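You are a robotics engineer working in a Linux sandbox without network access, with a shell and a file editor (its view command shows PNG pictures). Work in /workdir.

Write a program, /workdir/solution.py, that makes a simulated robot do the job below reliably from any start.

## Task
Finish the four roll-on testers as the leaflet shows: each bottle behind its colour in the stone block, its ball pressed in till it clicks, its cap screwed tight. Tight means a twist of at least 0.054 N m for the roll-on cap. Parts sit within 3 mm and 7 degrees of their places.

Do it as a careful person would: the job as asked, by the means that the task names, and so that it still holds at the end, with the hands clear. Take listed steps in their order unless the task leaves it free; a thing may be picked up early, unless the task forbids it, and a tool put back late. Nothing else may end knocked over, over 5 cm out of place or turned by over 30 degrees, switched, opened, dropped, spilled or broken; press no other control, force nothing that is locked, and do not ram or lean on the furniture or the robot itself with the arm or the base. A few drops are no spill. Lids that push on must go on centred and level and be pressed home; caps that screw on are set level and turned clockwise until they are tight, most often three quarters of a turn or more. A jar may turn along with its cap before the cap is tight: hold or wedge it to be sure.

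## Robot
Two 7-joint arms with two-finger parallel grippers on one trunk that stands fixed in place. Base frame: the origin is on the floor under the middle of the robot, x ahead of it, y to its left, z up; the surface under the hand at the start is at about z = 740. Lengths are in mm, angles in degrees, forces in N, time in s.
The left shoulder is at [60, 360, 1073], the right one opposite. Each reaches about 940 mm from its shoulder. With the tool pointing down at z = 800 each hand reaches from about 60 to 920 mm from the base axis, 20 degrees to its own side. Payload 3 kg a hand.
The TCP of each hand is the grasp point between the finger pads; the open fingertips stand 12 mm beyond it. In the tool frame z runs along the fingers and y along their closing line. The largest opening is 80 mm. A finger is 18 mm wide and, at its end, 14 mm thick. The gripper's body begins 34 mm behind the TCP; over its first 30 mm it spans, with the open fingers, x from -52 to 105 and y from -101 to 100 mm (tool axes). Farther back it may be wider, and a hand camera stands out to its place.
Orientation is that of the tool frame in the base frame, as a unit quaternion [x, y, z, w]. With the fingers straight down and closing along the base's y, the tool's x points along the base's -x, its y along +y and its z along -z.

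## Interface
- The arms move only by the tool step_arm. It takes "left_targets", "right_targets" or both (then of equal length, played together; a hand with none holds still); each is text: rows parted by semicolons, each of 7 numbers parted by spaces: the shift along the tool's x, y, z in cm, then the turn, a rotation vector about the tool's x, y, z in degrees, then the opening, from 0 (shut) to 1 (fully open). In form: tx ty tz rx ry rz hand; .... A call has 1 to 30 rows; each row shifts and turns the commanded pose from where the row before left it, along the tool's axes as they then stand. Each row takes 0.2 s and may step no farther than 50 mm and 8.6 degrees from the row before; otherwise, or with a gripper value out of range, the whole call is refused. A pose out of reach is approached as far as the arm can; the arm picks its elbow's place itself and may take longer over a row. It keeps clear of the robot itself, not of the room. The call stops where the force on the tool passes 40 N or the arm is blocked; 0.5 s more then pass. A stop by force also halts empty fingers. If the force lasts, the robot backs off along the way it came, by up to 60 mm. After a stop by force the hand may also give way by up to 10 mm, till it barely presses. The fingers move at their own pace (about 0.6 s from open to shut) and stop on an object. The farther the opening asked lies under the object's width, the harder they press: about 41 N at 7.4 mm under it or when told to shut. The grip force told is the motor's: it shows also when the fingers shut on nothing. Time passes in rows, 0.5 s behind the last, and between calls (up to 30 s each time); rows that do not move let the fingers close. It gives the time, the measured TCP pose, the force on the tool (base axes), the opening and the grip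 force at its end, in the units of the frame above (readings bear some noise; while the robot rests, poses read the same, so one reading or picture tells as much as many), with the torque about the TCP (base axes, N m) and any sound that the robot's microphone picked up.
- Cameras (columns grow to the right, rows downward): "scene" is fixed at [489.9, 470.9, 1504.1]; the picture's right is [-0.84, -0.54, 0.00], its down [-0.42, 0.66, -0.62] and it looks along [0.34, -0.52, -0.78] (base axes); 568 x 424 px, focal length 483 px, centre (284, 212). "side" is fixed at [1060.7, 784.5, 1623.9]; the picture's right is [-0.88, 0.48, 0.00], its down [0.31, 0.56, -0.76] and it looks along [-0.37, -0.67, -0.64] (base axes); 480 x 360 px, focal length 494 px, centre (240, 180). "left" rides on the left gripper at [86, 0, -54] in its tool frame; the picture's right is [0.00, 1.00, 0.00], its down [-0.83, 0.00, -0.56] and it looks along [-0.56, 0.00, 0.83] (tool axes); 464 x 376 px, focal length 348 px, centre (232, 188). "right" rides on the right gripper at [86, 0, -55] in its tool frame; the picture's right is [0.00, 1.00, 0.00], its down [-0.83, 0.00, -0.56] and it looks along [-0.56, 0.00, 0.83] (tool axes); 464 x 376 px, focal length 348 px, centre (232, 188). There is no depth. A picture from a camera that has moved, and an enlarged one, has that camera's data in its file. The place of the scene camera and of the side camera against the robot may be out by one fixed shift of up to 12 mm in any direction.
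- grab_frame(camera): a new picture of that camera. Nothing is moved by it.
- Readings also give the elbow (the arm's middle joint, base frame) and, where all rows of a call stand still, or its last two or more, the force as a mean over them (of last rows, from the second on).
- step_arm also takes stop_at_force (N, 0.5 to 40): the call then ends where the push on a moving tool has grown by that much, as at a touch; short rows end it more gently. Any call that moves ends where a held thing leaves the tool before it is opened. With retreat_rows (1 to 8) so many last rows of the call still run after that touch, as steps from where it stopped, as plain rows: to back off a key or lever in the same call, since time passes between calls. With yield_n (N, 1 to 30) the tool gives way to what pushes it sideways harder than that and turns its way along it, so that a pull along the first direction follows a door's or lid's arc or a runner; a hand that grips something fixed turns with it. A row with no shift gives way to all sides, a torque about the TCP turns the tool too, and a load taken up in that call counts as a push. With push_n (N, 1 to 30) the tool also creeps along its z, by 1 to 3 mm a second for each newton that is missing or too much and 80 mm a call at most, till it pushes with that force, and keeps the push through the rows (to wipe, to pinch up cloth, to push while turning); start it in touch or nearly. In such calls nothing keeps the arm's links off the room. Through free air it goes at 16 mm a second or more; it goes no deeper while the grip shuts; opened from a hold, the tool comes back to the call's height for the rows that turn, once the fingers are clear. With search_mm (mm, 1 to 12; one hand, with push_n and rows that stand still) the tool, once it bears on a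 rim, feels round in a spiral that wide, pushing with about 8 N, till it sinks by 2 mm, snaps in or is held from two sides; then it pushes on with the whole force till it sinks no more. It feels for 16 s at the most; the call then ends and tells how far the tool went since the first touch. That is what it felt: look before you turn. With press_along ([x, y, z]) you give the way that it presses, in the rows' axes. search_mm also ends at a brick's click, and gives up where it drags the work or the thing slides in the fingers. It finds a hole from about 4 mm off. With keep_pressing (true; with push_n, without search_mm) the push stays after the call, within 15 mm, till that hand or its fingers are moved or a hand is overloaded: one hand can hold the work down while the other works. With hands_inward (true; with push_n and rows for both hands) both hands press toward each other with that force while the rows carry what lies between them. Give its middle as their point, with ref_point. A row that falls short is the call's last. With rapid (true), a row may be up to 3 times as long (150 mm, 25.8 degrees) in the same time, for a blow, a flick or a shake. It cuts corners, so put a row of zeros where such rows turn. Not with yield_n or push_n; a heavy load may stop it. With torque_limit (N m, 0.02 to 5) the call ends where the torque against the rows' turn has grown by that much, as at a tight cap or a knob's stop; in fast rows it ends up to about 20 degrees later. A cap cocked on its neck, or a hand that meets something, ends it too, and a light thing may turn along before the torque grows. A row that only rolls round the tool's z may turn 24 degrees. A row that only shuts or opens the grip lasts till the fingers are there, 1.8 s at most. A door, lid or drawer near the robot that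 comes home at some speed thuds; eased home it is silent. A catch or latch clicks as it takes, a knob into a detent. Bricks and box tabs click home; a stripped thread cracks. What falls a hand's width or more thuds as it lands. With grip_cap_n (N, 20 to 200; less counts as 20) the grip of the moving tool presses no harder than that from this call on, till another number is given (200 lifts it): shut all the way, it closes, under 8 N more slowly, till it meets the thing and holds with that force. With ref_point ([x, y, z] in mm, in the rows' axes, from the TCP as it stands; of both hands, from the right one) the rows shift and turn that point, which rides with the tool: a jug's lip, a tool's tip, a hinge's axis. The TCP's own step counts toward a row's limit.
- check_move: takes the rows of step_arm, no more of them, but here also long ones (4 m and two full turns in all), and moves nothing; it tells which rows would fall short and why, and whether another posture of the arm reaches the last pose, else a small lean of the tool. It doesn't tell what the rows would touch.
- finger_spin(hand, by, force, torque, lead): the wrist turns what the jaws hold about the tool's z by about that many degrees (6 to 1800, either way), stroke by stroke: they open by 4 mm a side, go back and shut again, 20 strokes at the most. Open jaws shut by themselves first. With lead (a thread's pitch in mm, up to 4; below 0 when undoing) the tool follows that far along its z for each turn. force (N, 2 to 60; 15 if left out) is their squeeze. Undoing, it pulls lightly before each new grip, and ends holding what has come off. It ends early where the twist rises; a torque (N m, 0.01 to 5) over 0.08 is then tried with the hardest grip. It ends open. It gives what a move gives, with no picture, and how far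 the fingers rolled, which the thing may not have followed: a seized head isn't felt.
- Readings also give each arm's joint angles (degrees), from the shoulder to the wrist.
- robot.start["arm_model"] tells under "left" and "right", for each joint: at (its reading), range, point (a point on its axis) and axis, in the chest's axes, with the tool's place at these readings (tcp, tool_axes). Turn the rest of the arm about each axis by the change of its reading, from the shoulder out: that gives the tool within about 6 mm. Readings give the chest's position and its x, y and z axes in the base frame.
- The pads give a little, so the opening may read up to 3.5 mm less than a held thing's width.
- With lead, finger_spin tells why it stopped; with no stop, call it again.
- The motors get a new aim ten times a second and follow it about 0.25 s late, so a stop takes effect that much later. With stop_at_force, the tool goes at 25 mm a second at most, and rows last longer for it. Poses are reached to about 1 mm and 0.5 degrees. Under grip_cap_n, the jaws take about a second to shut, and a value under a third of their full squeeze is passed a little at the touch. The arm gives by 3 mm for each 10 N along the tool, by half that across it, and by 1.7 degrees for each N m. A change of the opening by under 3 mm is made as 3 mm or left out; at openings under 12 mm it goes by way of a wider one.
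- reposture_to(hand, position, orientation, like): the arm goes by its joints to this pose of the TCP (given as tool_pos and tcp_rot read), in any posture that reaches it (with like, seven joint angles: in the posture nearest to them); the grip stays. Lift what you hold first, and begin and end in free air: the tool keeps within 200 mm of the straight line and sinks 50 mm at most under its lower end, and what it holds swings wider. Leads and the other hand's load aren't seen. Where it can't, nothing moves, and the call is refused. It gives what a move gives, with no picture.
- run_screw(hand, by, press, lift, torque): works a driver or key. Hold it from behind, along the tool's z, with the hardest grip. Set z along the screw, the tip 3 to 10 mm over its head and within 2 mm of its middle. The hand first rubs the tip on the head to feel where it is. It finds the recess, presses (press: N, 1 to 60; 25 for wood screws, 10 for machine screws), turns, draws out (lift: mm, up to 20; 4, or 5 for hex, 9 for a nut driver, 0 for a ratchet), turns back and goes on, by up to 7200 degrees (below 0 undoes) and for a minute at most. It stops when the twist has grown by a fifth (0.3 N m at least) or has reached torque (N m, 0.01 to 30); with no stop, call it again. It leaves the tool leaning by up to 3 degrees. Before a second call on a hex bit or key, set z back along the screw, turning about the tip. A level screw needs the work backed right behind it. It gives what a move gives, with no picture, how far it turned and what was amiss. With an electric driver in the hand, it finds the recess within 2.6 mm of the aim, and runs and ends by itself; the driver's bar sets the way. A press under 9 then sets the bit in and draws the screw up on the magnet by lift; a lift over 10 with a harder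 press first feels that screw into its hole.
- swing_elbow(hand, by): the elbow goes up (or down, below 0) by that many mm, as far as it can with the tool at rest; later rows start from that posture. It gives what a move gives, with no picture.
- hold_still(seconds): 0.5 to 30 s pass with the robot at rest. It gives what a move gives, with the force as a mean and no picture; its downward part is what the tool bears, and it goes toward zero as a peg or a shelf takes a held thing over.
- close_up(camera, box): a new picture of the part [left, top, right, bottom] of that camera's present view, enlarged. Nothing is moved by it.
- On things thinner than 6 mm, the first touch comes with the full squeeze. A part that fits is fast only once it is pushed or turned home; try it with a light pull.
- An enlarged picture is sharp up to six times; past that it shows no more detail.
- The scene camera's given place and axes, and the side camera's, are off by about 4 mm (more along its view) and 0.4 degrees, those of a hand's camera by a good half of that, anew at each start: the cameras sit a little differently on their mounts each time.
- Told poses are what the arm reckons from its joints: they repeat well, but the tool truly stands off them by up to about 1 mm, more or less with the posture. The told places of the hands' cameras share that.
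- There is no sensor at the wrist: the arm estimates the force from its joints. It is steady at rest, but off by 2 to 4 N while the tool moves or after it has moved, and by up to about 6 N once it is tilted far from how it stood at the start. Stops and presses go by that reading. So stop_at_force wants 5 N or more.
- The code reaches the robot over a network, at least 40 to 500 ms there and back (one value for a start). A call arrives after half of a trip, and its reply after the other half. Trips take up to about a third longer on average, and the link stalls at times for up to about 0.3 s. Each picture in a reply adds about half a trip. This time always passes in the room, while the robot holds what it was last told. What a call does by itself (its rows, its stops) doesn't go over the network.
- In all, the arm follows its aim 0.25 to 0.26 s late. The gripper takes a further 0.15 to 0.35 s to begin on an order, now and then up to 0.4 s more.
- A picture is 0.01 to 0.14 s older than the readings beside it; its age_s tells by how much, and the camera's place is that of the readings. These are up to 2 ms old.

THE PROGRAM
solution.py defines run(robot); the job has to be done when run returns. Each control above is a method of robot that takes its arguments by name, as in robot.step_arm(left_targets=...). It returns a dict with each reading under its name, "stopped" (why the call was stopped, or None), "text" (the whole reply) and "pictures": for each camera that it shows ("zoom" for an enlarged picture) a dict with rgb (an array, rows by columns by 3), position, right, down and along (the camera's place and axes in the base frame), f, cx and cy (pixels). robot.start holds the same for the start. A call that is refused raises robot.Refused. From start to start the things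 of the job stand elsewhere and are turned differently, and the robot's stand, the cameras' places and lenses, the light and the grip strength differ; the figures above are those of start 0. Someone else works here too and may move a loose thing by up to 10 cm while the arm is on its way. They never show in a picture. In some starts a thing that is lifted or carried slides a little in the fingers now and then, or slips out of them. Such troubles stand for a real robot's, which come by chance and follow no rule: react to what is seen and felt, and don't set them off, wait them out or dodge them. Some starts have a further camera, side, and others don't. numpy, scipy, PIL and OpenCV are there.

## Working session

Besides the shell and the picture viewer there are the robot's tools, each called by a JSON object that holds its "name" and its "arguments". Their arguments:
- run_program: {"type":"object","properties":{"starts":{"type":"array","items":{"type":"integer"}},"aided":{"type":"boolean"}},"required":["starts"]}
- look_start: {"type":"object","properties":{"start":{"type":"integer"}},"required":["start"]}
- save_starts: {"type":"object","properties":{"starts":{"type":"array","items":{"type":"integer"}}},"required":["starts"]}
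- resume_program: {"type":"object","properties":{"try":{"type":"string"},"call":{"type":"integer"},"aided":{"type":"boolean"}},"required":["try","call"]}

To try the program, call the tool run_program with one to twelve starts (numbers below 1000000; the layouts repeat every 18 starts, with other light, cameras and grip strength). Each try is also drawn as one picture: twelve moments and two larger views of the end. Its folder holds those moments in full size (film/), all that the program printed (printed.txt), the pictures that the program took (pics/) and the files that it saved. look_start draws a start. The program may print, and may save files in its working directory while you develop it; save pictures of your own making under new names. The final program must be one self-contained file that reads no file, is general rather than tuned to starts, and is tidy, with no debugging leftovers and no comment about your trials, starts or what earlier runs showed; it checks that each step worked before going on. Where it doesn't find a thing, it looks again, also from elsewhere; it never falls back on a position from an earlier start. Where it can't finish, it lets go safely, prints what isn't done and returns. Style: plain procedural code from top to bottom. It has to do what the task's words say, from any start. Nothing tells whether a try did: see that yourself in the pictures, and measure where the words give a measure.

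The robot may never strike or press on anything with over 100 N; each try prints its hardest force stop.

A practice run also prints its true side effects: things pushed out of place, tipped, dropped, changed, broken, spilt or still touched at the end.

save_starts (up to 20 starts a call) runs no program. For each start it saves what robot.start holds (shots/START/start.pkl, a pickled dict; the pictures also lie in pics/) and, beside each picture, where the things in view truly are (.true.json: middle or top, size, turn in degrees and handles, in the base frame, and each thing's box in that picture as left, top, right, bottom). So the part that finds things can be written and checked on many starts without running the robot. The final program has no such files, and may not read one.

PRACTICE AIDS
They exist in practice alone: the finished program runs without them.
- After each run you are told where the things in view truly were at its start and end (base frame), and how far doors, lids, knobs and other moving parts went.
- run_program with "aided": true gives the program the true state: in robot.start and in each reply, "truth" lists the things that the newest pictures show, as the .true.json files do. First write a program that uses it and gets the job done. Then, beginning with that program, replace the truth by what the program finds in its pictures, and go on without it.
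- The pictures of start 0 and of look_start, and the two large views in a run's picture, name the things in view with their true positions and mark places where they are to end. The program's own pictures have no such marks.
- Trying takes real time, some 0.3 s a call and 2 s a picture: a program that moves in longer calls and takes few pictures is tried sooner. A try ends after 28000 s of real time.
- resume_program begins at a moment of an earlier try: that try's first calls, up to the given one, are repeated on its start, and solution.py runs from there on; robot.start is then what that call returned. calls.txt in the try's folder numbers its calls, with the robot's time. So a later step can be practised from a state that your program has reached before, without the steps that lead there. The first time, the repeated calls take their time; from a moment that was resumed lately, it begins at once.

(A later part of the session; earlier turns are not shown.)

```bash
cd /workdir; cat src/30_vision.py src/40_survey.py
```

```text
# ---------------------------------------------------------------- pictures

# Looks of surfaces, as (brightness, red over green, green over blue) in logarithms and against the table's wood:
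# the usual values, and their spread.
LOOKS = [("wood", (0, 0, 0), (0.35, 0.05, 0.06)),
         ("wood", (0.3, -0.07, -0.09), (0.3, 0.05, 0.05)),
         ("wood", (-0.6, -0.03, -0.04), (0.3, 0.05, 0.06)),
         ("holder", (0.6, 0.01, 0.15), (0.3, 0.07, 0.07)),
         ("pale", (0.85, -0.23, -0.19), (0.4, 0.06, 0.08)),
         ("dark", (-1.5, -0.15, -0.24), (0.5, 0.16, 0.1)),
         ("dark", (-0.45, -0.27, -0.28), (0.45, 0.07, 0.09)),
         ("purple", (0.2, 0.15, -1.0), (0.6, 0.16, 0.2)),
         ("green", (0, -0.85, 0.42), (0.6, 0.18, 0.2)),
         ("orange", (0.4, 0.35, 0.65), (0.45, 0.22, 0.22)),
         ("pink", (0.7, 0.14, -0.43), (0.45, 0.17, 0.09))]
SURFACES = tuple(dict.fromkeys(name for name, _, _ in LOOKS))


def smoothed(rgb):
    return cv2.GaussianBlur(rgb.astype(np.float32), (0, 0), 0.7)


def look_of(rgb):
    red, green, blue = np.moveaxis(np.log(smoothed(rgb) + 8), 2, 0)
    return np.dstack([(red + green + blue) / 3, red - green, green - blue])


def wood_tint(pictures):
    """The tint that most of the pictures' area has."""
    tints = np.vstack([look_of(picture["rgb"])[::3, ::3, 1:].reshape(-1, 2) for picture in pictures])
    tints = tints[(tints > 0.03).all(1)]
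    tint = np.median(tints, 0)
    for _ in range(5):
        tint = np.median(tints[(np.abs(tints - tint) < 0.08).all(1)], 0)
    return tint


def surfaces_in(rgb, tint):
    """For each pixel, how likely each surface is."""
    look = look_of(rgb)
    wood = (np.abs(look[..., 1:] - tint) < (0.08, 0.08)).all(2).astype(np.float32)
    usual = np.array([np.median(look[..., 0][wood > 0]) if wood.sum() > 500 else look[..., 0].mean(), *tint])
    small = cv2.resize(np.dstack([look * wood[..., None], wood]), None, fx=0.125, fy=0.125, interpolation=cv2.INTER_AREA)
    near = cv2.resize(cv2.GaussianBlur(small, (0, 0), 4), wood.shape[::-1])
    look -= (near[..., :3] + 0.05 * usual) / (near[..., 3:] + 0.05)
    odds = np.zeros((*wood.shape, len(SURFACES)), np.float32)
    for name, middle, spread in LOOKS:
        off = (((look - np.float32(middle)) / np.float32(spread)) ** 2).sum(2)
        odds[..., SURFACES.index(name)] += (1 + off / 6) ** -5 / np.prod(spread) ** 0.5
    return odds / odds.sum(2, keepdims=True)


def mounted(view, mount):
    """The view, its camera shifted and turned on its mount by these amounts."""
    position, axes = view["told"]
    return dict(view, position=position + mount[:3] @ axes,
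                axes=Rotation.from_rotvec(mount[3:], degrees=True).as_matrix() @ axes)


def project(view, points):
    seen = (points - view["position"]) @ view["axes"].T
    return view["centre"] + view["focal"] * seen[..., :2] / np.maximum(seen[..., 2:], 1)


def cover(mask, view, points, margin=0):
    """Blanks out the part of a mask that the hull of the points takes up."""
    hull = cv2.convexHull(np.clip(project(view, points), -5000, 5000).astype(np.int32))
    cv2.fillConvexPoly(mask, hull, 0)
    if margin:
        cv2.polylines(mask, [hull], True, 0, 2 * margin)


def make_view(picture, mount, tint, tool, opening):
    """A picture with its camera, its surfaces and a mask of what the fingers leave in sight."""
    left, _, right = np.linalg.svd([picture["right"], picture["down"], picture["along"]])
    view = mounted(dict(told=(np.array(picture["position"]), left @ right), focal=picture["f"],
                        centre=np.array([picture["cx"], picture["cy"]]), rgb=smoothed(picture["rgb"])), mount)
    if tint is not None:
        view["surfaces"] = surfaces_in(picture["rgb"], tint)
    view["open"] = np.ones(picture["rgb"].shape[:2], np.uint8)
    view["open"][[0, -1]] = view["open"][:, [0, -1]] = 0
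    for finger in np.split(hand_points(opening)[0], 2):
        cover(view["open"], view, to_base(tool, finger @ FINGERS_DOWN), round(view["focal"] / 100))
    return view


def pixels_of(view, points):
    """Row and column of each point, held inside the picture."""
    place = project(view, points)
    height, width = view["open"].shape
    return np.clip(place[..., 1], 0, height - 1).astype(int), np.clip(place[..., 0], 0, width - 1).astype(int)


def body_points(thing):
    """The corners of a thing's convex pieces in its own frame."""
    if thing["kind"] in PARTS:
        return [ring_points(piece, 36) for piece in PARTS[thing["kind"]]["pieces"]]
    if thing["kind"] == "leaflet":
        return [np.array([[x, y, z] for x in (-LEAFLET_WIDTH / 2, LEAFLET_WIDTH / 2) for y, z in
                          ((0, 0), (LEAFLET_DEPTH, 0), (LEAFLET_HEIGHT / LEAFLET_SLOPE, LEAFLET_HEIGHT))])]
    if thing["kind"] == "patches":
        return [grid((-88, 88), (PATCH_Y - 11, PATCH_Y + 11), (0,))]
    size = BLOCK_SIZE if thing["kind"] == "block" else HOLDER_SIZE
    return [grid((-0.5, 0.5), (-0.5, 0.5), (-1, 0)) * size]


def without(views, things, margin=1):
    """The views with these things blanked out."""
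    views = [dict(view, open=view["open"].copy()) for view in views]
    for view in views:
        for thing in things:
            for piece in body_points(thing):
                cover(view["open"], view, to_base(thing["pose"], piece), margin)
    return views


# ---------------------------------------------------------------- matching patterns of surfaces

def pattern(*groups):
    """Groups of (points, surfaces, weight): a weight over 0 asks for these surfaces there, one below 0 for others.

    The first group has to show at least in part."""
    return [(np.array(points, float), [SURFACES.index(name) for name in names], weight)
            for points, names, weight in groups]


def facing(heights, radius, angles):
    """Points on a round part's side, at angles from the camera's direction. See round_axes for the five numbers."""
    return [[radius * np.cos(a), radius * np.sin(a), s, 0, 0] for s in heights for a in np.radians(angles)]


def flanks(heights, radius):
    return facing(heights, radius, (-90, 90))


def rim(height, radius, margin):
    """Points round the outline of a round part's end, a margin outside it."""
    end = np.sign(height)
    return [[0, (radius + margin) * np.sin(a), height, end * radius * np.cos(a), end * margin * np.cos(a)]
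            for a in np.radians((-55, -20, 20, 55))]


def round_axes(view, poses):
    """For each pose: toward the camera, across, along the axis, and the axis as the camera sees it, foreshortened
    like an end's face and at full length. Also the sine of the angle under which the axis is seen."""
    axis, sight = turn_of(poses)[..., 2], view["position"] - poses[:, :3] + 1e-3
    sight /= np.linalg.norm(sight, axis=1, keepdims=True)
    across = np.cross(axis, sight)
    sine = np.linalg.norm(across, axis=1, keepdims=True)
    across /= sine
    upward = np.cross(sight, across)
    return np.stack([np.cross(across, axis), across, axis, upward * np.sqrt(1.0001 - sine ** 2), upward], 1), sine[:, 0]


def bottle_groups(colour):
    label = facing((-15, -5, 5, 14), 10, (-62, -30, 0, 30, 62))
    return [(label, (colour,), 0.2), (label, (colour, "pale"), 0.35),
            (facing((-31, -25), 10, (-50, 0, 50)), ("dark",), 0.2),
            (facing((23, 28), 7.7, (-50, 0, 50)) + rim(34, 7.5, -3), ("dark",), 0.3),
            (flanks((-10, 0, 10), 13.5), (colour,), -0.25),
            (flanks((-28,), 14) + flanks((32,), 12) + rim(-35, 10, 3.5) + rim(35, 7.5, 3.5), ("dark",), -0.4)]


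def leaflet_face(xs, rises):
    return [[x, rise / LEAFLET_SLOPE, rise] for x in xs for rise in rises]


PATTERNS = {
    "cap": pattern((flanks((-10, 0, 10), 8) + flanks((-8, 8), 2) + rim(-14.5, 10.4, -2.5) + rim(14.5, 10, -2.5), ("dark",), 1),
                   (flanks((-12, 0, 12), 13) + rim(-14.5, 10.4, 2.5) + rim(14.5, 10, 2.5), ("dark",), -0.8)),
    "ball": pattern((flanks((0, 4), 4.5) + flanks((2,), 1) + rim(-3, 6.9, -2.5) + rim(8, 6, -2.5), ("pale",), 1),
                    (flanks((0, 5), 9.5) + rim(-11, 5.4, 2.5) + rim(9, 6, 2.5), ("pale",), -0.8)),
    "block": pattern(*[(hole * [1, 0, 0] + grid((-15, 0, 15), (PATCH_Y - 6, PATCH_Y + 6), (0,)), (colour,), 0.17)
                       for hole, colour in zip(HOLES, COLOURS)],
                     (grid((-91, -46, 0, 46, 91), (-4, 14, 29), (0,)), ("pale",), 0.32)),
    "holder": pattern((grid((-84, -45, 0, 45, 84), (-16, 0, 16), (0,)), ("holder", "orange"), 1),
                      (grid((-60, 0, 60), (-26, 26), (0,)), ("holder",), -0.25),
                      (grid((-93, 93), (-10, 10), (0,)), ("holder",), -0.25),
                      (SOCKETS + [0, 0, 2], ("holder", "orange"), -0.15)),
    "leaflet": pattern((leaflet_face(np.linspace(-203, 203, 12), (6, 14)), ("pale",), 0.6),
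                       (leaflet_face((-203, 203), (30, 60, 90, 120)), ("pale",), 0.4),
                       (grid(np.linspace(-203, 203, 12), (-7,), (0,)), ("pale",), -0.6),
                       (leaflet_face((-218, 218), (6, 20, 40)), ("pale",), -0.4)),
    "ball on bottle": pattern((flanks((0, 4), 4.5) + flanks((2,), 1) + rim(8, 6, -2.5), ("pale",), 0.6),
                              (facing((-7, -11), 7.7, (-40, 0, 40)), ("dark",), 0.4)),
    "cap on bottle": pattern((flanks((-8, 0, 8), 8) + flanks((-4, 4), 2), ("dark",), 0.8),
                             (rim(14.5, 10, -2.5), ("dark",), 0.2), (flanks((0, 10), 13), ("dark",), -0.4)),
    **{colour + " in block": pattern(*bottle_groups(colour)[:2], (bottle_groups(colour)[3][0], ("dark",), 0.45))
       for colour in COLOURS},
    "leaflet foot": pattern(([[0, 12, 12]], ("pale",), 1), ([[0, -16, -6]], ("pale",), -1)),
    **{colour + " spot": pattern((grid((-8, 0, 8), (-8, 0, 8), (3,)), (colour,), 1)) for colour in COLOURS},
    **{colour: pattern(*bottle_groups(colour)) for colour in COLOURS}}


def match(views, name, poses):
    """How well a pattern shows at each pose: about 1 at best, 0 or less where it is out of sight."""
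    shown, seen = np.zeros((2, len(PATTERNS[name]), len(poses)))
    for view in views:
        axes, worth = np.swapaxes(turn_of(poses), 1, 2), 1
        if PATTERNS[name][0][0].shape[1] == 5:
            axes, sine = round_axes(view, poses)
            worth = 1 if name in PARTS else np.minimum(2 * sine, 1) ** 2
        for k, (points, surfaces, _) in enumerate(PATTERNS[name]):
            rows, columns = pixels_of(view, points @ axes + poses[:, None, :3])
            visible = view["open"][rows, columns]
            shown[k] += worth * (visible * sum(view["surfaces"][rows, columns, s] for s in surfaces)).mean(1)
            seen[k] += worth * visible.mean(1)
    weights = np.array([weight for _, _, weight in PATTERNS[name]])
    shares = (shown + 0.05 * (weights < 0)[:, None]) / (seen + 0.1)
    return weights @ shares * np.minimum(shares[0] / 0.15, 1)


def best_match(views, name, poses, step, turn):
    """The best of the poses, bettered in ever smaller steps, and its score."""
    if not len(poses):
        return None, -1
    scores = np.concatenate([match(views, name, some) for some in np.array_split(poses, len(poses) // 4000 + 1)])
    pose = poses[scores.argmax()]
    moves = grid((-1, -0.5, 0, 0.5, 1), (-1, -0.5, 0, 0.5, 1), (0,), (-1, -0.5, 0, 0.5, 1), (0,))
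    for scale in (1, 0.7, 0.5):
        poses = pose + moves * [step, step, 0, turn, 0] * scale
        scores = match(views, name, poses)
        weights = np.exp((scores - scores.max()) / 0.02)
        pose = weights @ poses / weights.sum()
    return pose, scores.max()


# ---------------------------------------------------------------- fitting outlines to edges

def round_outline(view, part, floor):
    """Points on a round part's outline and bands, in its own frame, with their directions along it."""
    pieces = [piece for piece in body_points(part) if to_base(part["pose"], piece)[:, 2].max() > floor + 2]
    pixels = [project(view, to_base(part["pose"], piece)).astype(np.float32) for piece in pieces]
    hulls = [cv2.convexHull(seen, returnPoints=False)[:, 0] for seen in pixels]
    points, ways = [], []
    for k, (piece, seen, hull) in enumerate(zip(pieces, pixels, hulls)):
        loop = np.append(hull, hull[0])
        run = np.append(0, np.cumsum(np.linalg.norm(np.diff(seen[loop], axis=0), axis=1)))
        for length in np.linspace(0, run[-1], 100 if k == 0 else 50, endpoint=False):
            side = np.searchsorted(run, length, "right") - 1
            share = (length - run[side]) / (run[side + 1] - run[side])
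            spot = tuple(map(float, seen[loop[side]] * (1 - share) + seen[loop[side + 1]] * share))
            if all(cv2.pointPolygonTest(pixels[j][hulls[j]], spot, True) < -1 for j in range(len(pieces)) if j != k):
                ways.append(piece[loop[side + 1]] - piece[loop[side]])
                points.append(piece[loop[side]] + share * ways[-1])
    toward = np.radians(bearing(to_frame(part["pose"], view["position"])))
    for height, radius in PARTS[part["kind"]]["bands"]:
        for angle in toward + np.linspace(-1, 1, 11):
            points.append([radius * np.cos(angle), radius * np.sin(angle), height])
            ways.append([-np.sin(angle), np.cos(angle), 0])
    return np.array(points), np.array(ways)


def block_outline():
    """Points on the borders of the block's patches and holes, with their directions along them."""
    marks = []
    for hole in HOLES:
        for sign in (-1, 1):
            marks += [[hole[0] + a * PATCH_SIZE[0], PATCH_Y + sign * PATCH_SIZE[1] / 2, 0, 1, 0, 0]
                      for a in np.linspace(-0.4, 0.4, 8)]
            marks += [[hole[0] + sign * PATCH_SIZE[0] / 2, PATCH_Y + a * PATCH_SIZE[1], 0, 0, 1, 0]
                      for a in np.linspace(-0.35, 0.35, 6)]
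        marks += [[*hole[:2] + HOLE_RADIUS * np.array([np.cos(a), np.sin(a)]), -0.7, -np.sin(a), np.cos(a), 0]
                  for a in np.linspace(0, 2 * np.pi, 20, endpoint=False)]
    return np.hsplit(np.array(marks), 2)


def visible_outline(view, thing, floor):
    """The outline's points that are in sight and over the floor, their pixels, and its directions there."""
    points, ways = block_outline() if thing["kind"] == "block" else round_outline(view, thing, floor)
    placed = to_base(thing["pose"], points)
    keep = (view["open"][pixels_of(view, placed)] > 0) & (placed[:, 2] > floor)
    if keep.sum() < 12:
        raise Trouble(f"the {thing['kind']} is out of sight")
    points, ways = points[keep], ways[keep] / np.linalg.norm(ways[keep], axis=1, keepdims=True)
    pixels = project(view, placed[keep])
    along = project(view, to_base(thing["pose"], points + 0.05 * ways)) - pixels
    return points, pixels, along / np.linalg.norm(along, axis=1, keepdims=True)


def edge_scores(view, thing, poses, floor):
    """How strongly the thing's outline is drawn in the picture at each of these poses near its own."""
    points, _, along = visible_outline(view, thing, floor)
    blur = 0.4 * view["focal"] / np.linalg.norm(thing["pose"][:3] - view["position"])
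    soft = cv2.GaussianBlur(view["rgb"], (0, 0), blur)
    down, right = np.gradient(soft, axis=(0, 1)) / (soft.mean(2, keepdims=True) + 20) * (blur + 1)
    rows, columns = pixels_of(view, to_base(poses, points))
    across = np.linalg.norm(right[rows, columns] * along[:, 1:] - down[rows, columns] * along[:, :1], axis=2)
    lengthwise = np.linalg.norm(right[rows, columns] * along[:, :1] + down[rows, columns] * along[:, 1:], axis=2)
    return (np.tanh(np.maximum(across - lengthwise, 0) / 0.25) * view["open"][rows, columns]).mean(1)


def find_edges(view, thing, reach, floor):
    """The edges in the picture within reach (mm) of the thing's outline."""
    points, pixels, along = visible_outline(view, thing, floor)
    normals = along[:, ::-1] * [1, -1]
    per_mm = view["focal"] / np.linalg.norm(thing["pose"][:3] - view["position"])
    pitch = max(0.5, per_mm / 12)
    count = int(max(reach * per_mm, 1.5) / pitch) + 3
    steps = np.arange(-count, count + 1) * pitch
    spots = pixels[:, None] + normals[:, None] * steps[:, None] - 0.5
    profile = sum(cv2.remap(view["rgb"], (spots + k * 2 * pitch * along[:, None]).astype(np.float32), None,
                            cv2.INTER_LINEAR, borderMode=cv2.BORDER_REPLICATE) for k in (-1, 0, 1)) / 3
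    slope = np.linalg.norm(profile[:, 4:] - profile[:, :-4], axis=2) / (profile.mean((1, 2))[:, None] + 20)
    before, here, after = slope[:, :-2], slope[:, 1:-1], slope[:, 2:]
    steps = steps[3:-3]
    peaks = (here > before) * (here >= after) * np.minimum(here, 0.4 + 0.3 * here) * (1 - 0.5 * (steps / steps[-1]) ** 2)
    best = np.arange(len(points)), peaks.argmax(1)
    shift = steps[best[1]] + pitch * 0.5 * (before - after)[best] / np.minimum((before - 2 * here + after)[best], -1e-6)
    weights = np.clip((here[best] - 0.05) / 0.25, 0, 1) * (peaks[best] > 0)
    return dict(points=points, pixels=pixels + normals * (shift * (weights > 0))[:, None], normals=normals,
                weights=weights, per_mm=per_mm)


def misfit(view, pose, edges):
    """How far (mm) the outline at a pose lies off the edges."""
    return ((project(view, to_base(pose, edges["points"])) - edges["pixels"]) * edges["normals"]).sum(1) / edges["per_mm"]


def fit(view, thing, spread, reaches=(2.5, 1.5, 0.8), floor=0, expected=None):
    """The pose that lays the thing's outline on the edges, and the share of the outline that lies on one.

    spread: how far each number of the pose is likely to be from the expected one."""
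    pose, spread = thing["pose"], np.maximum(spread, 1e-3)
    expected = pose if expected is None else expected
    for reach in reaches:
        edges = find_edges(view, dict(thing, pose=pose), reach, floor)
        for _ in range(4):
            off = misfit(view, pose, edges)
            weights = edges["weights"] / (1 + (3 * off / reach) ** 2) / 0.5
            slopes = np.column_stack([misfit(view, pose + 0.01 * move, edges) - off for move in np.eye(5)]) / 0.01
            pose = pose - np.linalg.lstsq(np.vstack([slopes * weights[:, None], np.diag(1 / spread)]),
                                          np.append(off * weights, (pose - expected) / spread), rcond=None)[0]
    off = misfit(view, pose, edges)
    return pose, np.mean((edges["weights"] > 0.2) * np.exp(-(off / 0.45) ** 2)), edges


def locate(view, part, name, span, floor=0):
    """Looks for a part within span of its place; gives its pose and how well it shows there, from 0 to 1."""
    shifts = np.arange(-span, span + 0.1, 1)
    best = (part["pose"], 0)
    turns = np.arange(-180, 180, 12) if part["kind"] == "ball" else np.arange(-21, 22, 7)
    for turn in turns if lies(part) else (0,):
        middle = part["pose"] + [0, 0, 0, turn, 0]
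        poses = middle + grid(shifts, shifts, (0,), (0,), (0,))
        looks = match([view], name, poses)
        scores = edge_scores(view, dict(part, pose=middle), poses, floor) + 0.4 * looks
        if scores.max() > best[1] and looks[scores.argmax()] > 0.1:
            best = (poses[scores.argmax()], scores.max())
    if not best[1]:
        return best
    return fit(view, dict(part, pose=best[0]), (2, 2, 0.15, 8 * lies(part), 0), (1.5, 1, 0.7), floor)[:2]


def fit_mount(views, block):
    """The camera's shift and turn on its mount, and the block's pose, that agree with all views of the block."""
    sightings = []
    for view in views:
        rough, score = best_match([view], "block", block + grid((-6, 0, 6), (-6, 0, 6), (-4, 0, 4), (0,), (0,)), 4, 2)
        if score > 0.5:
            _, quality, edges = fit(view, dict(kind="block", pose=rough), (5, 5, 5, 3, 1))
            if quality > 0.45:
                sightings.append((view, edges))
    if sum(edges["per_mm"] > 1.4 for _, edges in sightings) < 3:
        raise Trouble("the block was not seen well enough to set up the camera")
    guess, spread = np.append(block[:4], np.zeros(6)), np.array([8, 8, 2, 5, 2.5, 2.5, 2.5, 0.3, 0.3, 0.3])

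    def errors(values):
        offs = [misfit(mounted(view, values[4:]), [*values[:4], 0], edges) * edges["weights"]
                * edges["per_mm"] / len(edges["weights"]) ** 0.5 * 3 for view, edges in sightings]
        return np.concatenate(offs + [(values - guess) / spread * 0.5])

    values = least_squares(errors, guess, x_scale=spread).x
    return values[4:], np.append(values[:4], 0)


def rib_run(view, pose):
    """How far a cap's ribs run on into its upper end and into its lower end, each from 0 to 1.

    They stop short of the closed end."""
    angles = np.radians(bearing(to_frame(pose, view["position"])) + np.arange(-55, 55.1, 1))

    def ribs(heights):
        points = np.stack(np.broadcast_arrays(10.3 * np.cos(angles), 10.3 * np.sin(angles), heights[:, None]), -1)
        spots = (project(view, to_base(pose, points)) - 0.5).astype(np.float32)
        shade = cv2.remap(view["rgb"], spots, None, cv2.INTER_LINEAR, borderMode=cv2.BORDER_REPLICATE).mean((0, 2))
        shade = np.log(shade + 20)[None]
        return (cv2.GaussianBlur(shade, (0, 0), 1.2) - cv2.GaussianBlur(shade, (0, 0), 6))[0]

    runs = []
    for end in (1, -1):
        within, outer = ribs(end * np.linspace(9, 11, 20)), ribs(end * np.linspace(12.5, 13.6, 12))
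        runs.append(1 - np.sum((outer - within) ** 2) / (np.sum(outer ** 2 + within ** 2) + 1e-3))
    return runs
# ---------------------------------------------------------------- finding the things on the table

def spots_showing(views, surfaces, height_of, step):
    """The points over the table at which the views mostly show one of these surfaces."""
    spots = grid(*[np.arange(low, high, step) for low, high in AREA], (0,))
    spots[:, 2] = height_of(spots)
    shown, seen = np.zeros((2, len(spots)))
    for view in views:
        rows, columns = pixels_of(view, spots)
        seen += view["open"][rows, columns]
        shown += view["open"][rows, columns] * sum(view["surfaces"][rows, columns, SURFACES.index(s)] for s in surfaces)
    return spots[shown > 0.5 * seen + 0.1]


def turned(spots, yaws, tilt=0):
    return np.column_stack([np.repeat(spots, len(yaws), 0), np.tile(yaws, len(spots)), np.full(len(spots) * len(yaws), tilt)])


def inside(pose, size, points, margin=0):
    return (np.abs(to_frame(pose, points)[..., :2]) < np.array(size[:2]) / 2 + margin).all(-1)


def ground(world, points):
    """The height of what lies under each point: the table, the block or the holder."""
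    heights = np.full(len(points), world["table"])
    for name, size in (("block", BLOCK_SIZE), ("holder", HOLDER_SIZE)):
        if world[name] is not None:
            heights[inside(world[name], size, points, 3)] = world[name][2]
    return heights


def find_furniture(views, world):
    """Finds the block, the leaflet and the holder; gives the views without the leaflet."""
    table = world["table"]
    spots = spots_showing(views, ("green",), lambda spots: table + BLOCK_SIZE[2], 7)
    poses = turned(spots, np.arange(-180, 180, 8))
    poses[:, :3] = to_base(poses, [-HOLES[1, 0], -PATCH_Y, 0])[:, 0]
    pose, score = best_match(views, "block", poses, 6, 6)
    world["block"] = pose if score > 0.5 else None
    beside_block = without(views, [dict(kind="block", pose=pose)]) if score > 0.5 else views
    spots = spots_showing(beside_block, ("pale",), lambda spots: table + 6, 9)
    spots = spots[match(beside_block, "leaflet foot", turned(spots, [-90])) > 0.3] - [0, 0, 6]
    pose, score = best_match(beside_block, "leaflet", turned(spots, np.arange(-135, -44, 3)), 8, 3)
    world["leaflet"] = pose if score > 0.45 else None
    if score > 0.45:
        views, beside_block = [without(some, [dict(kind="leaflet", pose=pose)]) for some in (views, beside_block)]
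    spots = spots_showing(beside_block, ("holder", "orange", "pale"), lambda spots: table + HOLDER_SIZE[2], 6)
    pose, score = best_match(beside_block, "holder", turned(spots, np.arange(-180, 0, 6)), 5, 5)
    world["holder"] = pose if score > 0.4 else None
    return views


def find_part(views, world, kind, colour=None):
    """The likeliest loose part of a kind, standing or lying, and its score."""
    shape, name = PARTS[kind], colour or kind
    surfaces = {"bottle": (colour, "pale", "dark"), "ball": ("pale",), "cap": ("dark",)}[kind]
    others = [part_prism(part) for part in world["loose"] + fitted_parts(world)]
    found = []
    for height, yaws, tilt in ((shape["length"] / 2, [0], 0),
                               (shape["radius"], np.arange(0, 180 if kind == "cap" else 360, 15), -90)):
        spots = spots_showing(views, surfaces, lambda spots: ground(world, spots) + height, 3)
        if kind == "bottle" and tilt:
            spots = spots[match(views, colour + " spot", turned(spots, [0])) > 0.1]
        if kind == "ball":
            spots = spots[~inside(world["block"], BLOCK_SIZE, spots, 12)]
        for thing in others:
            spots = spots[distance_to(thing, 0, spots[:, None] * [1, 1, 0]) > shape["radius"] - 4] if len(spots) else spots
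        pose, score = best_match(views, name, turned(spots, yaws, tilt), 3, 12 * bool(tilt))
        found.append((score, pose))
    score, pose = max(found, key=lambda pair: pair[0])
    return dict(kind=kind, colour=colour, pose=pose), score


def find_stacks(views, world):
    """Notes the parts that sit in or on their places without having been checked there."""
    for slot, stack in enumerate(world["stacks"]):
        for kind in PARTS:
            if (kind, slot) not in world["done"]:
                stack.pop(kind, None)
                seat = seat_pose(world, slot, kind)
                poses = seat + grid((-2, 0, 2), (-2, 0, 2), np.arange(0, 13, 2), (0,), (0,))
                sight = without(views, [part for part in fitted_parts(world) if part["colour"] != COLOURS[slot]])
                scores = match(sight, COLOURS[slot] + " in block" if kind == "bottle" else kind + " on bottle", poses)
                if scores.max() > 0.5:
                    stack[kind] = poses[scores.argmax(), 2] - seat[2]
                break


def find_parts(views, world):
    """Lists the loose parts that are still wanted, as far as they show."""
    find_stacks(views, world)
    world["loose"] = []
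    world["bare"] = spots_showing(views, ("wood",), lambda spots: world["table"], 25)
    views = without(views, fitted_parts(world) + [dict(kind="patches", pose=world["block"])], 2)
    if world["holder"] is not None:
        for socket in to_base(world["holder"], SOCKETS + [0, 0, PARTS["ball"]["length"] / 2 - STEM]):
            pose, score = best_match(views, "ball", turned(socket + grid((-3, 0, 3), (-3, 0, 3), (0,)), [0]), 2, 0)
            if score > 0.35:
                world["loose"].append(dict(kind="ball", colour=None, pose=pose))
        views = without(views, world["loose"], 2)
    for kind in ("bottle", "cap", "ball"):
        wanted = [slot for slot, stack in enumerate(world["stacks"]) if kind not in stack]
        for slot in wanted[sum(part["kind"] == kind for part in world["loose"]):]:
            part, score = find_part(views, world, kind, COLOURS[slot] if kind == "bottle" else None)
            if score > 0.35:
                world["loose"].append(part)
                views = without(views, [part], 2)


def missing_parts(world):
    return sum(len(PARTS) - len(stack) for stack in world["stacks"]) - len(world["loose"])
```

```bash
cd /workdir; cat src/50_plan.py; cat src/70_run.py; cat dev/log.py dev/tw.py dev/lib.py dev/show.py
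```

```text
# ---------------------------------------------------------------- choosing how to hold a part

YAWS = np.arange(-240, 241, 15)
OPEN_BY = 14


def approach_opening(kind):
    return 2 * PARTS[kind]["radius"] + OPEN_BY


def pad_drop(tilt):
    """How far the fingertips reach under the TCP."""
    return 12 * np.cos(np.radians(tilt)) + 9 * abs(np.sin(np.radians(tilt)))


def grasp_pose(part, yaw, tilt):
    """The tool's pose round a part, and the load that this grip gives."""
    shape, pose = PARTS[part["kind"]], part["pose"].copy()
    if lies(part):
        turns = round((yaw - pose[3]) / 180)
        pose[3:] = pose[3] + 180 * turns, wrap(pose[4] * (-1) ** turns)
        point = to_base(pose, [0, 0, shape["grip"] - 4])[0]
        point[2] = max(point[2], pose[2] - shape["radius"] + pad_drop(tilt) + 2.5)
    else:
        pose[3] = yaw
        point = pose[:3] + [0, 0, shape["grip"]]
        if part["kind"] == "ball":
            point[2] += pad_drop(tilt) - pad_drop(0)
    tool = np.array([*point, pose[3], tilt])
    return tool, dict(kind=part["kind"], offset=to_frame(tool, pose[:3]), tilt=pose[4] - tilt)


def release_pose(goal, load, yaw):
    """The tool's pose that brings a load to the goal."""
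    tool = np.array([0, 0, 0, yaw, wrap(goal[4] - load["tilt"])], float)
    tool[:3] = goal[:3] - to_base(tool, load["offset"])[0]
    return tool


def backed_off(poses, rise):
    """Poses drawn back along the fingers till they stand higher by rise."""
    axis = turn_of(poses)[..., 2]
    return poses + np.concatenate([axis * rise / axis[..., 2:], 0 * poses[..., 3:]], -1)


def look_rise(part):
    """How far over its grip the hand stands to look at a part."""
    return 50 if part["kind"] == "bottle" and not lies(part) else 38


def place_rise(kind):
    """How far over its place a held part waits while the hand looks."""
    return {"bottle": HOLE_DEPTH, "ball": STEM, "cap": 25}[kind] + 28


def pose_costs(rig, hand, world, poses, kind, but, rise, load=None):
    """What speaks against each pose and against the way down to it; infinite where it cannot be."""
    waiting = backed_off(poses, rise)
    room = np.minimum(slack(rig, hand, poses), slack(rig, hand, waiting))
    costs = np.full(len(poses), np.inf)
    inside = room > 0
    if inside.any():
        poses, waiting, opening = poses[inside], waiting[inside], approach_opening(kind)
        gaps = np.minimum(clearances(rig, hand, world, poses, opening, but),
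                          clearances(rig, hand, world, waiting, opening, but, load))
        if abs(poses[0, 4]) > 10:
            gaps = np.minimum(gaps, clearances(rig, hand, world, (poses + waiting) / 2, opening, but))
        tight = np.where(gaps > 1.8, 3 * np.maximum(20 / np.maximum(gaps, 1) - 1, 0), np.inf).sum(1)
        wound = SIDE[hand] * (poses[:, 3] - bearing(poses[:, :3] - rig["shoulder"][hand]))
        costs[inside] = (tight + 0.4 * np.maximum(30 - room[inside], 0) + 0.01 * np.abs(wound)
                         + 0.15 * np.abs(poses[:, 4]) + 0.003 * poses[:, 4] ** 2)
    return costs


def grasp_options(rig, hand, world, part, tilts=None):
    """For each tilt and way of holding: the tool's poses, their costs and the load."""
    if lies(part):
        choices = [(part["pose"][3] + flip + np.array([-360, 0, 360]), tilt) for flip in (0, 180)
                   for tilt in tilts or range(-50, 36, 5)]
    else:
        choices = [(YAWS, tilt) for tilt in tilts or (0, 8, -8, 16, -16, 24, -24, 32, -32, 45, -45)]
    for yaws, tilt in choices:
        poses, loads = zip(*[grasp_pose(part, yaw, tilt) for yaw in yaws])
        costs = pose_costs(rig, hand, world, np.array(poses), part["kind"], [part], look_rise(part))
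        if np.isfinite(costs).any():
            yield np.array(poses), costs, loads[0]


def release_options(rig, hand, world, load, goal, but):
    yaws = YAWS
    if abs(goal[4]) == 90:
        goal = facing_as(goal, load)
        yaws = goal[3] + np.array([-360, 0, 360])
    poses = np.array([release_pose(goal, load, yaw) for yaw in yaws])
    if abs(poses[0, 4]) > 65:
        return poses, np.full(len(poses), np.inf)
    return poses, pose_costs(rig, hand, world, poses, load["kind"], but, place_rise(load["kind"]), load)


def plans_for(rig, world, part, goals, tilts=None):
    """Ways to take the part to one of the goals, the best first."""
    plans = []
    for hand in HANDS:
        for grasps, grasp_costs, load in grasp_options(rig, hand, world, part, tilts):
            for goal in goals:
                releases, release_costs = release_options(rig, hand, world, load, goal, [part, dict(pose=goal)])
                costs = grasp_costs[:, None] + release_costs + 0.01 * np.abs(grasps[:, None, 3] - releases[:, 3])
                costs += 0.02 * np.maximum(-SIDE[hand] * (part["pose"][1] + goal[1]), 0)
                for _ in range(3):
                    i, j = np.unravel_index(costs.argmin(), costs.shape)
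                    if np.isfinite(costs[i, j]):
                        plans.append(dict(cost=costs[i, j], hand=hand, grasp=grasps[i], release=releases[j],
                                          load=load, goal=goal))
                    costs[max(i - 1, 0):i + 2, max(j - 1, 0):j + 2] = np.inf
    return sorted(plans, key=lambda plan: plan["cost"])


def free_spots(world, part):
    """A few bare places with much room round them, well within reach."""
    spots = world["bare"][(np.abs(world["bare"][:, 0] - 560) < 100) & (np.abs(world["bare"][:, 1]) < 340)]
    room = np.full(len(spots), 160.0)
    for thing in obstacles(world, [part]):
        local = np.abs(to_frame(thing["pose"], spots)[:, :2])
        room = np.minimum(room, np.linalg.norm(np.maximum(local - thing["half"], 0), axis=1) - thing["radius"])
    worth, chosen = room - 0.1 * apart(spots, part["pose"]), []
    while len(chosen) < 3 and len(spots) and worth.max() > 0:
        chosen.append(spots[worth.argmax()])
        worth[apart(spots, chosen[-1]) < 70] = 0
    return chosen


def halfway_goals(rig, world, part):
    """Places on the table from which a part is easier to take to its seat than from where it is."""
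    shape = PARTS[part["kind"]]
    if not lies(part) and abs(part["pose"][4]) < 90:
        return [np.array([*spot + [0, 0, shape["length"] / 2], 0, 0]) for spot in free_spots(world, part)]
    if not lies(part):
        return [np.array([*spot + [0, 0, 15], 0, tilt]) for spot in free_spots(world, part) for tilt in (-110, 110)]
    rated = []
    rest = dict(world, loose=[each for each in world["loose"] if each is not part])
    for spot in free_spots(world, part):
        for yaw in range(-180, 180, 30):
            laid = dict(part, pose=np.array([*spot + [0, 0, shape["radius"]], yaw, -90]))
            costs = [costs.min() for hand in HANDS for _, costs, load in grasp_options(rig, hand, rest, laid, [-40])
                     if abs(load["tilt"]) < 60]
            rated.append((min(costs, default=np.inf), laid["pose"]))
    return [pose for cost, pose in sorted(rated, key=lambda pair: pair[0])[:4] if np.isfinite(cost)]


def facing_as(goal, load):
    """A lying goal, written with the tilt that the load has."""
    same = goal[4] * load["tilt"] > 0
    return goal if same else goal * [1, 1, 1, 1, -1] + [0, 0, 0, 180, 0]


def first_reachable(rig, world, part, plans):
    for plan in plans[:8]:
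        hand, kind = plan["hand"], part["kind"]
        park(rig, other(hand), world)
        look, waiting = backed_off(plan["grasp"], look_rise(part)), backed_off(plan["release"], place_rise(kind))
        way = route(rig, hand, world, tool_pose(rig, hand), look) + [plan["grasp"]]
        way += route(rig, hand, world, plan["grasp"], waiting, plan["load"]) + [plan["release"]]
        if can_reach(rig, hand, way):
            return plan
    return None


def choose_plan(rig, world, part, seat):
    """Straight to the seat where that is easy, else by way of the table."""
    direct = plans_for(rig, world, part, [seat])
    plan = first_reachable(rig, world, part, [plan for plan in direct if plan["cost"] < 60 or part.get("shifted")])
    if plan is None:
        tilts = None if abs(part["pose"][4]) > 135 else (0, -15, 15, -30)
        plan = first_reachable(rig, world, part, plans_for(rig, world, part, halfway_goals(rig, world, part), tilts))
    plan = plan or first_reachable(rig, world, part, [plan for plan in direct if plan["cost"] >= 60])
    if plan is None:
        raise Trouble(f"no hand has room to take the {part['kind']}")
    return plan


def twist_arc(rig, world, part, least):
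    """The hand, and its poses in clockwise order, for the best stroke round a part that sits in the block."""
    arcs = []
    for hand in HANDS:
        for poses, costs, _ in grasp_options(rig, hand, world, part):
            for count in range(least, min(16, least * 16) + 1):
                windows = np.lib.stride_tricks.sliding_window_view(costs, count).max(1)
                first = windows.argmin()
                if np.isfinite(windows[first]):
                    arcs.append((windows[first] + 200 / count + 3 * (hand == "left"), hand, poses[first:first + count][::-1]))
    for _, hand, poses in sorted(arcs, key=lambda arc: arc[0])[:24:3]:
        park(rig, other(hand), world)
        if can_reach(rig, hand, route(rig, hand, world, tool_pose(rig, hand), backed_off(poses[0], look_rise(part))) + [poses[0], poses[-1]]):
            return hand, poses
    raise Trouble(f"no hand has room round the {part['kind']}")
# ---------------------------------------------------------------- the job

def run(robot):
    rig = make_rig(robot)
    world = dict(table=740.0, block=None, holder=None, leaflet=None, loose=[], bare=np.zeros((0, 3)),
                 stacks=[{} for _ in COLOURS], done=set(), set_up=False)
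    known = False
    for kind in PARTS:
        for slot, colour in enumerate(COLOURS):
            earlier = list(PARTS)[:list(PARTS).index(kind)]
            for _ in range(5 if all((each, slot) in world["done"] for each in earlier) else 0):
                try:
                    if not known:
                        free_hands(rig, world)
                        survey(rig, world)
                    known = False
                    finish(rig, world, kind, slot)
                except (Trouble, robot.Refused) as trouble:
                    print(f"{colour} tester, {kind}: {trouble}")
                    continue
                world["done"].add((kind, slot))
                world["stacks"][slot][kind] = 0
                known = True
                break
    try:
        free_hands(rig, world)
        for hand in HANDS:
            park(rig, hand, world)
    except (Trouble, robot.Refused) as trouble:
        print(f"while clearing the hands: {trouble}")
    undone = [f"{colour} {kind}" for kind in PARTS for slot, colour in enumerate(COLOURS) if (kind, slot) not in world["done"]]
    print("Not done: " + ", ".join(undone) if undone else "All four testers are finished.")
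import pickle,sys,traceback,copy
np.set_printoptions(precision=1,suppress=True,linewidth=200)
LOG=[]; CTX={}
class Spy:
    def __init__(s,r): s.r=r; s.start=r.start; s.Refused=r.Refused; s.n=0; s.truth=r.start.get('truth')
    def __getattr__(s,name):
        f=getattr(s.r,name)
        def call(**k):
            s.n+=1; r=f(**k); s.last=r
            if r.get('truth') is not None: s.truth=r['truth']
            fr=[x.name for x in traceback.extract_stack()[:-1] if x.name not in('call','play','run','_run','<module>','wrapped')][-3:]
            if name in('grab_frame','close_up'):
                rig=CTX['rig']; h=k['camera']; w=CTX.get('world')
                LOG.append(dict(tag=fr[-2],n=s.n,hand=h,zoom=name=='close_up',pic=r['pictures']['zoom' if name=='close_up' else h],truth=r.get('truth'),tool=tool_pose(rig,h),opening=float(reading(rig,h,'opening')),load=copy.deepcopy(rig['load'][h]),mount=rig['mount'][h].copy(),tint=rig['tint'][h],world=copy.deepcopy({a:b for a,b in w.items() if a!='bare'})))
                ld=rig['load'][h]
                if ld is not None and r.get('truth'):
                    hp=held_pose(tool_pose(rig,h),ld); t=nearest(hp,ld['kind'])
                    if t: print('    held: true-believed in tool frame',to_frame(tool_pose(rig,h),np.array(t['centre']))-ld['offset'],'tilt',t['tilt'],'believed %.0f'%hp[4])
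            elif name=='step_arm':
                h='left' if 'left_targets' in k else 'right'
                opt={a:b for a,b in k.items() if 'targets' not in a and a!='press_along'}
                if opt or r['stopped'] or r.get('heard') or VERBOSE: print('  #%d %.0fs %s %s'%(s.n,r['clock'],'>'.join(fr),h[0]),opt or '',r[h+'_tool_pos'],'F',r[h+'_ft_force'],'g',r[h+'_opening'],(r['stopped'] or '')[:110],r.get('heard') or '')
            elif name=='check_move' and 'fall short' in r['text']: print('  #%d check_move:'%s.n,r['text'][:170])
            return r
        return call
VERBOSE=False
def nearest(pose,kind):
    T=[t for t in (CTX['spy'].truth or []) if (true_part(t) or {}).get('kind')==kind]
    return min(T,key=lambda t:np.linalg.norm(np.array(t['centre'])-pose[:3])) if T else None
def watch(name,after):
    f=globals()[name]
    def wrapped(*a,**k):
        r=f(*a,**k); after(r,*a,**k); return r
    globals()[name]=wrapped
def vs(pose,kind):
    t=nearest(pose,kind); return 'err %s tilt %s'%(pose[:3]-t['centre'],t['tilt']) if t else ''
watch('make_rig',lambda r,*a:CTX.update(rig=r))
_free=free_hands
def free_hands(rig,world): CTX['world']=world; return _free(rig,world)
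watch('survey',lambda r,rig,w:print('#%d SURVEY table %.1f'%(CTX['spy'].n,w['table']),'block',w['block'],'holder',w['holder'],'leaflet',w['leaflet'],'missing',missing_parts(w),w['stacks'],'\n     ',*['%s%s'%(p['colour'] or p['kind'],p['pose'].round().astype(int)) for p in w['loose']]))
watch('set_up_camera',lambda r,rig,h,*a:print('mount',h,rig['mount'][h],'table %.1f'%r))
watch('choose_plan',lambda p,rig,w,part,seat:print('#%d plan'%CTX['spy'].n,part['colour'] or part['kind'],p['hand'],'cost %.0f'%p['cost'],p['grasp'],p['release'],'' if p['goal'] is seat else 'RELAY'))
watch('twist_arc',lambda r,*a:print('#%d arc'%CTX['spy'].n,r[0],r[1][0],r[1][-1,3]))
watch('locate',lambda r,v,p,name,*a:print('    locate',name,r[0],'moved',(r[0]-p['pose'])[:4],'q %.2f'%r[1],vs(r[0],p['kind'])))
watch('rib_run',lambda r,*a:print('    ribs %.2f %.2f'%tuple(r)))
watch('sight_block',lambda r,v,w:print('    block',w['block']))
watch('aim',lambda r,*a:print('    release',r))
watch('gauge',lambda r,rig,h,w,kind,slot:print('    gauge',kind,slot,'rise %.2f'%w['stacks'][slot][kind],vs(r[0]['pose'],kind)))
watch('label_shades',lambda r,*a:print('    label',(r*10).astype(int)))
_run=run
def run(robot):
    spy=CTX['spy']=Spy(robot)
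    try: _run(spy)
    except Exception: traceback.print_exc(file=sys.stdout)
    pickle.dump(dict(log=LOG),open('data.pkl','wb'))
    print('\n'*3+'.\n'*40)
NAMES={'lave':'purple','mint':'green','cale':'orange','rose':'pink'}
def true_part(t):
    n=t['name']; c=np.array(t['centre'],float)
    pose=np.array([*c,t['yaw'],-t['tilt']],float)
    if 'roll-on bottle' in n: return dict(kind='bottle',colour=NAMES[n[:4]],pose=pose)
    if n=='roller ball': return dict(kind='ball',colour=None,pose=pose)
    if n=='roll-on cap': return dict(kind='cap',colour=None,pose=pose)
def true_world(T):
    w=dict(table=740.,block=None,holder=None,leaflet=None,loose=[],stacks=[{} for _ in range(4)])
    for t in T:
        n=t['name']; c=np.array(t['centre'],float); p=true_part(t)
        if p:
            if p['kind']=='cap' and p['pose'][2]<760: p['pose'][2]=750.4 if t['tilt']>45 else 754.5
            w['loose'].append(p)
        elif 'block' in n: w['block']=np.array([*c[:2],768,t['yaw'],0])
        elif 'holder' in n: w['holder']=np.array([*c[:2],762,t['yaw'],0])
        elif 'leaflet' in n: w['leaflet']=np.array([*to_base([*c[:2],740,t['yaw'],0],[0,-96.5,0])[0],t['yaw'],0])
    return w
import sys,glob,json,pickle,time
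for _f in sorted(glob.glob('/workdir/src/*.py')): exec(compile(open(_f).read(),_f,'exec'))
exec(open('/workdir/dev/tw.py').read())
np.set_printoptions(precision=2,suppress=True,linewidth=200)
def truth(s):
    th={}
    for ss in (s%18,s%18+18):
      for f in glob.glob(f'/workdir/shots/{ss}/pics/*.true.json'):
        for t in json.load(open(f))['things']:
            if not any(t['name']==k[0] and np.linalg.norm(np.subtract(t['centre'],k[1]))<5 for k in th): th[(t['name'],tuple(t['centre']))]=t
    return list(th.values())
def fake_rig(s):
    class R: start=pickle.load(open(f'/workdir/shots/{s}/start.pkl','rb'))
    return make_rig(R)
def save(f,rgb): cv2.imwrite(f,np.ascontiguousarray(rgb[:,:,::-1]) if rgb.ndim==3 else rgb)
from lib import *
def mont(ims,cols,f='/workdir/view/a.png',scale=1):
    h=max(i.shape[0] for i in ims); w=max(i.shape[1] for i in ims); rows=-(-len(ims)//cols)
    M=np.zeros((rows*h,cols*w,3),np.uint8)
    for k,i in enumerate(ims): M[k//cols*h:k//cols*h+i.shape[0],k%cols*w:k%cols*w+i.shape[1]]=i
    if scale!=1: M=cv2.resize(M,None,fx=scale,fy=scale,interpolation=cv2.INTER_AREA if scale<1 else cv2.INTER_CUBIC)
    save(f,M)
def data(run): return pickle.load(open(f'/workdir/runs/{run}/data.pkl','rb'))
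if __name__=='__main__':
    d=data(sys.argv[1]); tags=sys.argv[2].split(',')
    mont([e['pic']['rgb'] for e in d['log'] if e['tag'] in tags],int(sys.argv[3]),scale=float(sys.argv[4]))
```

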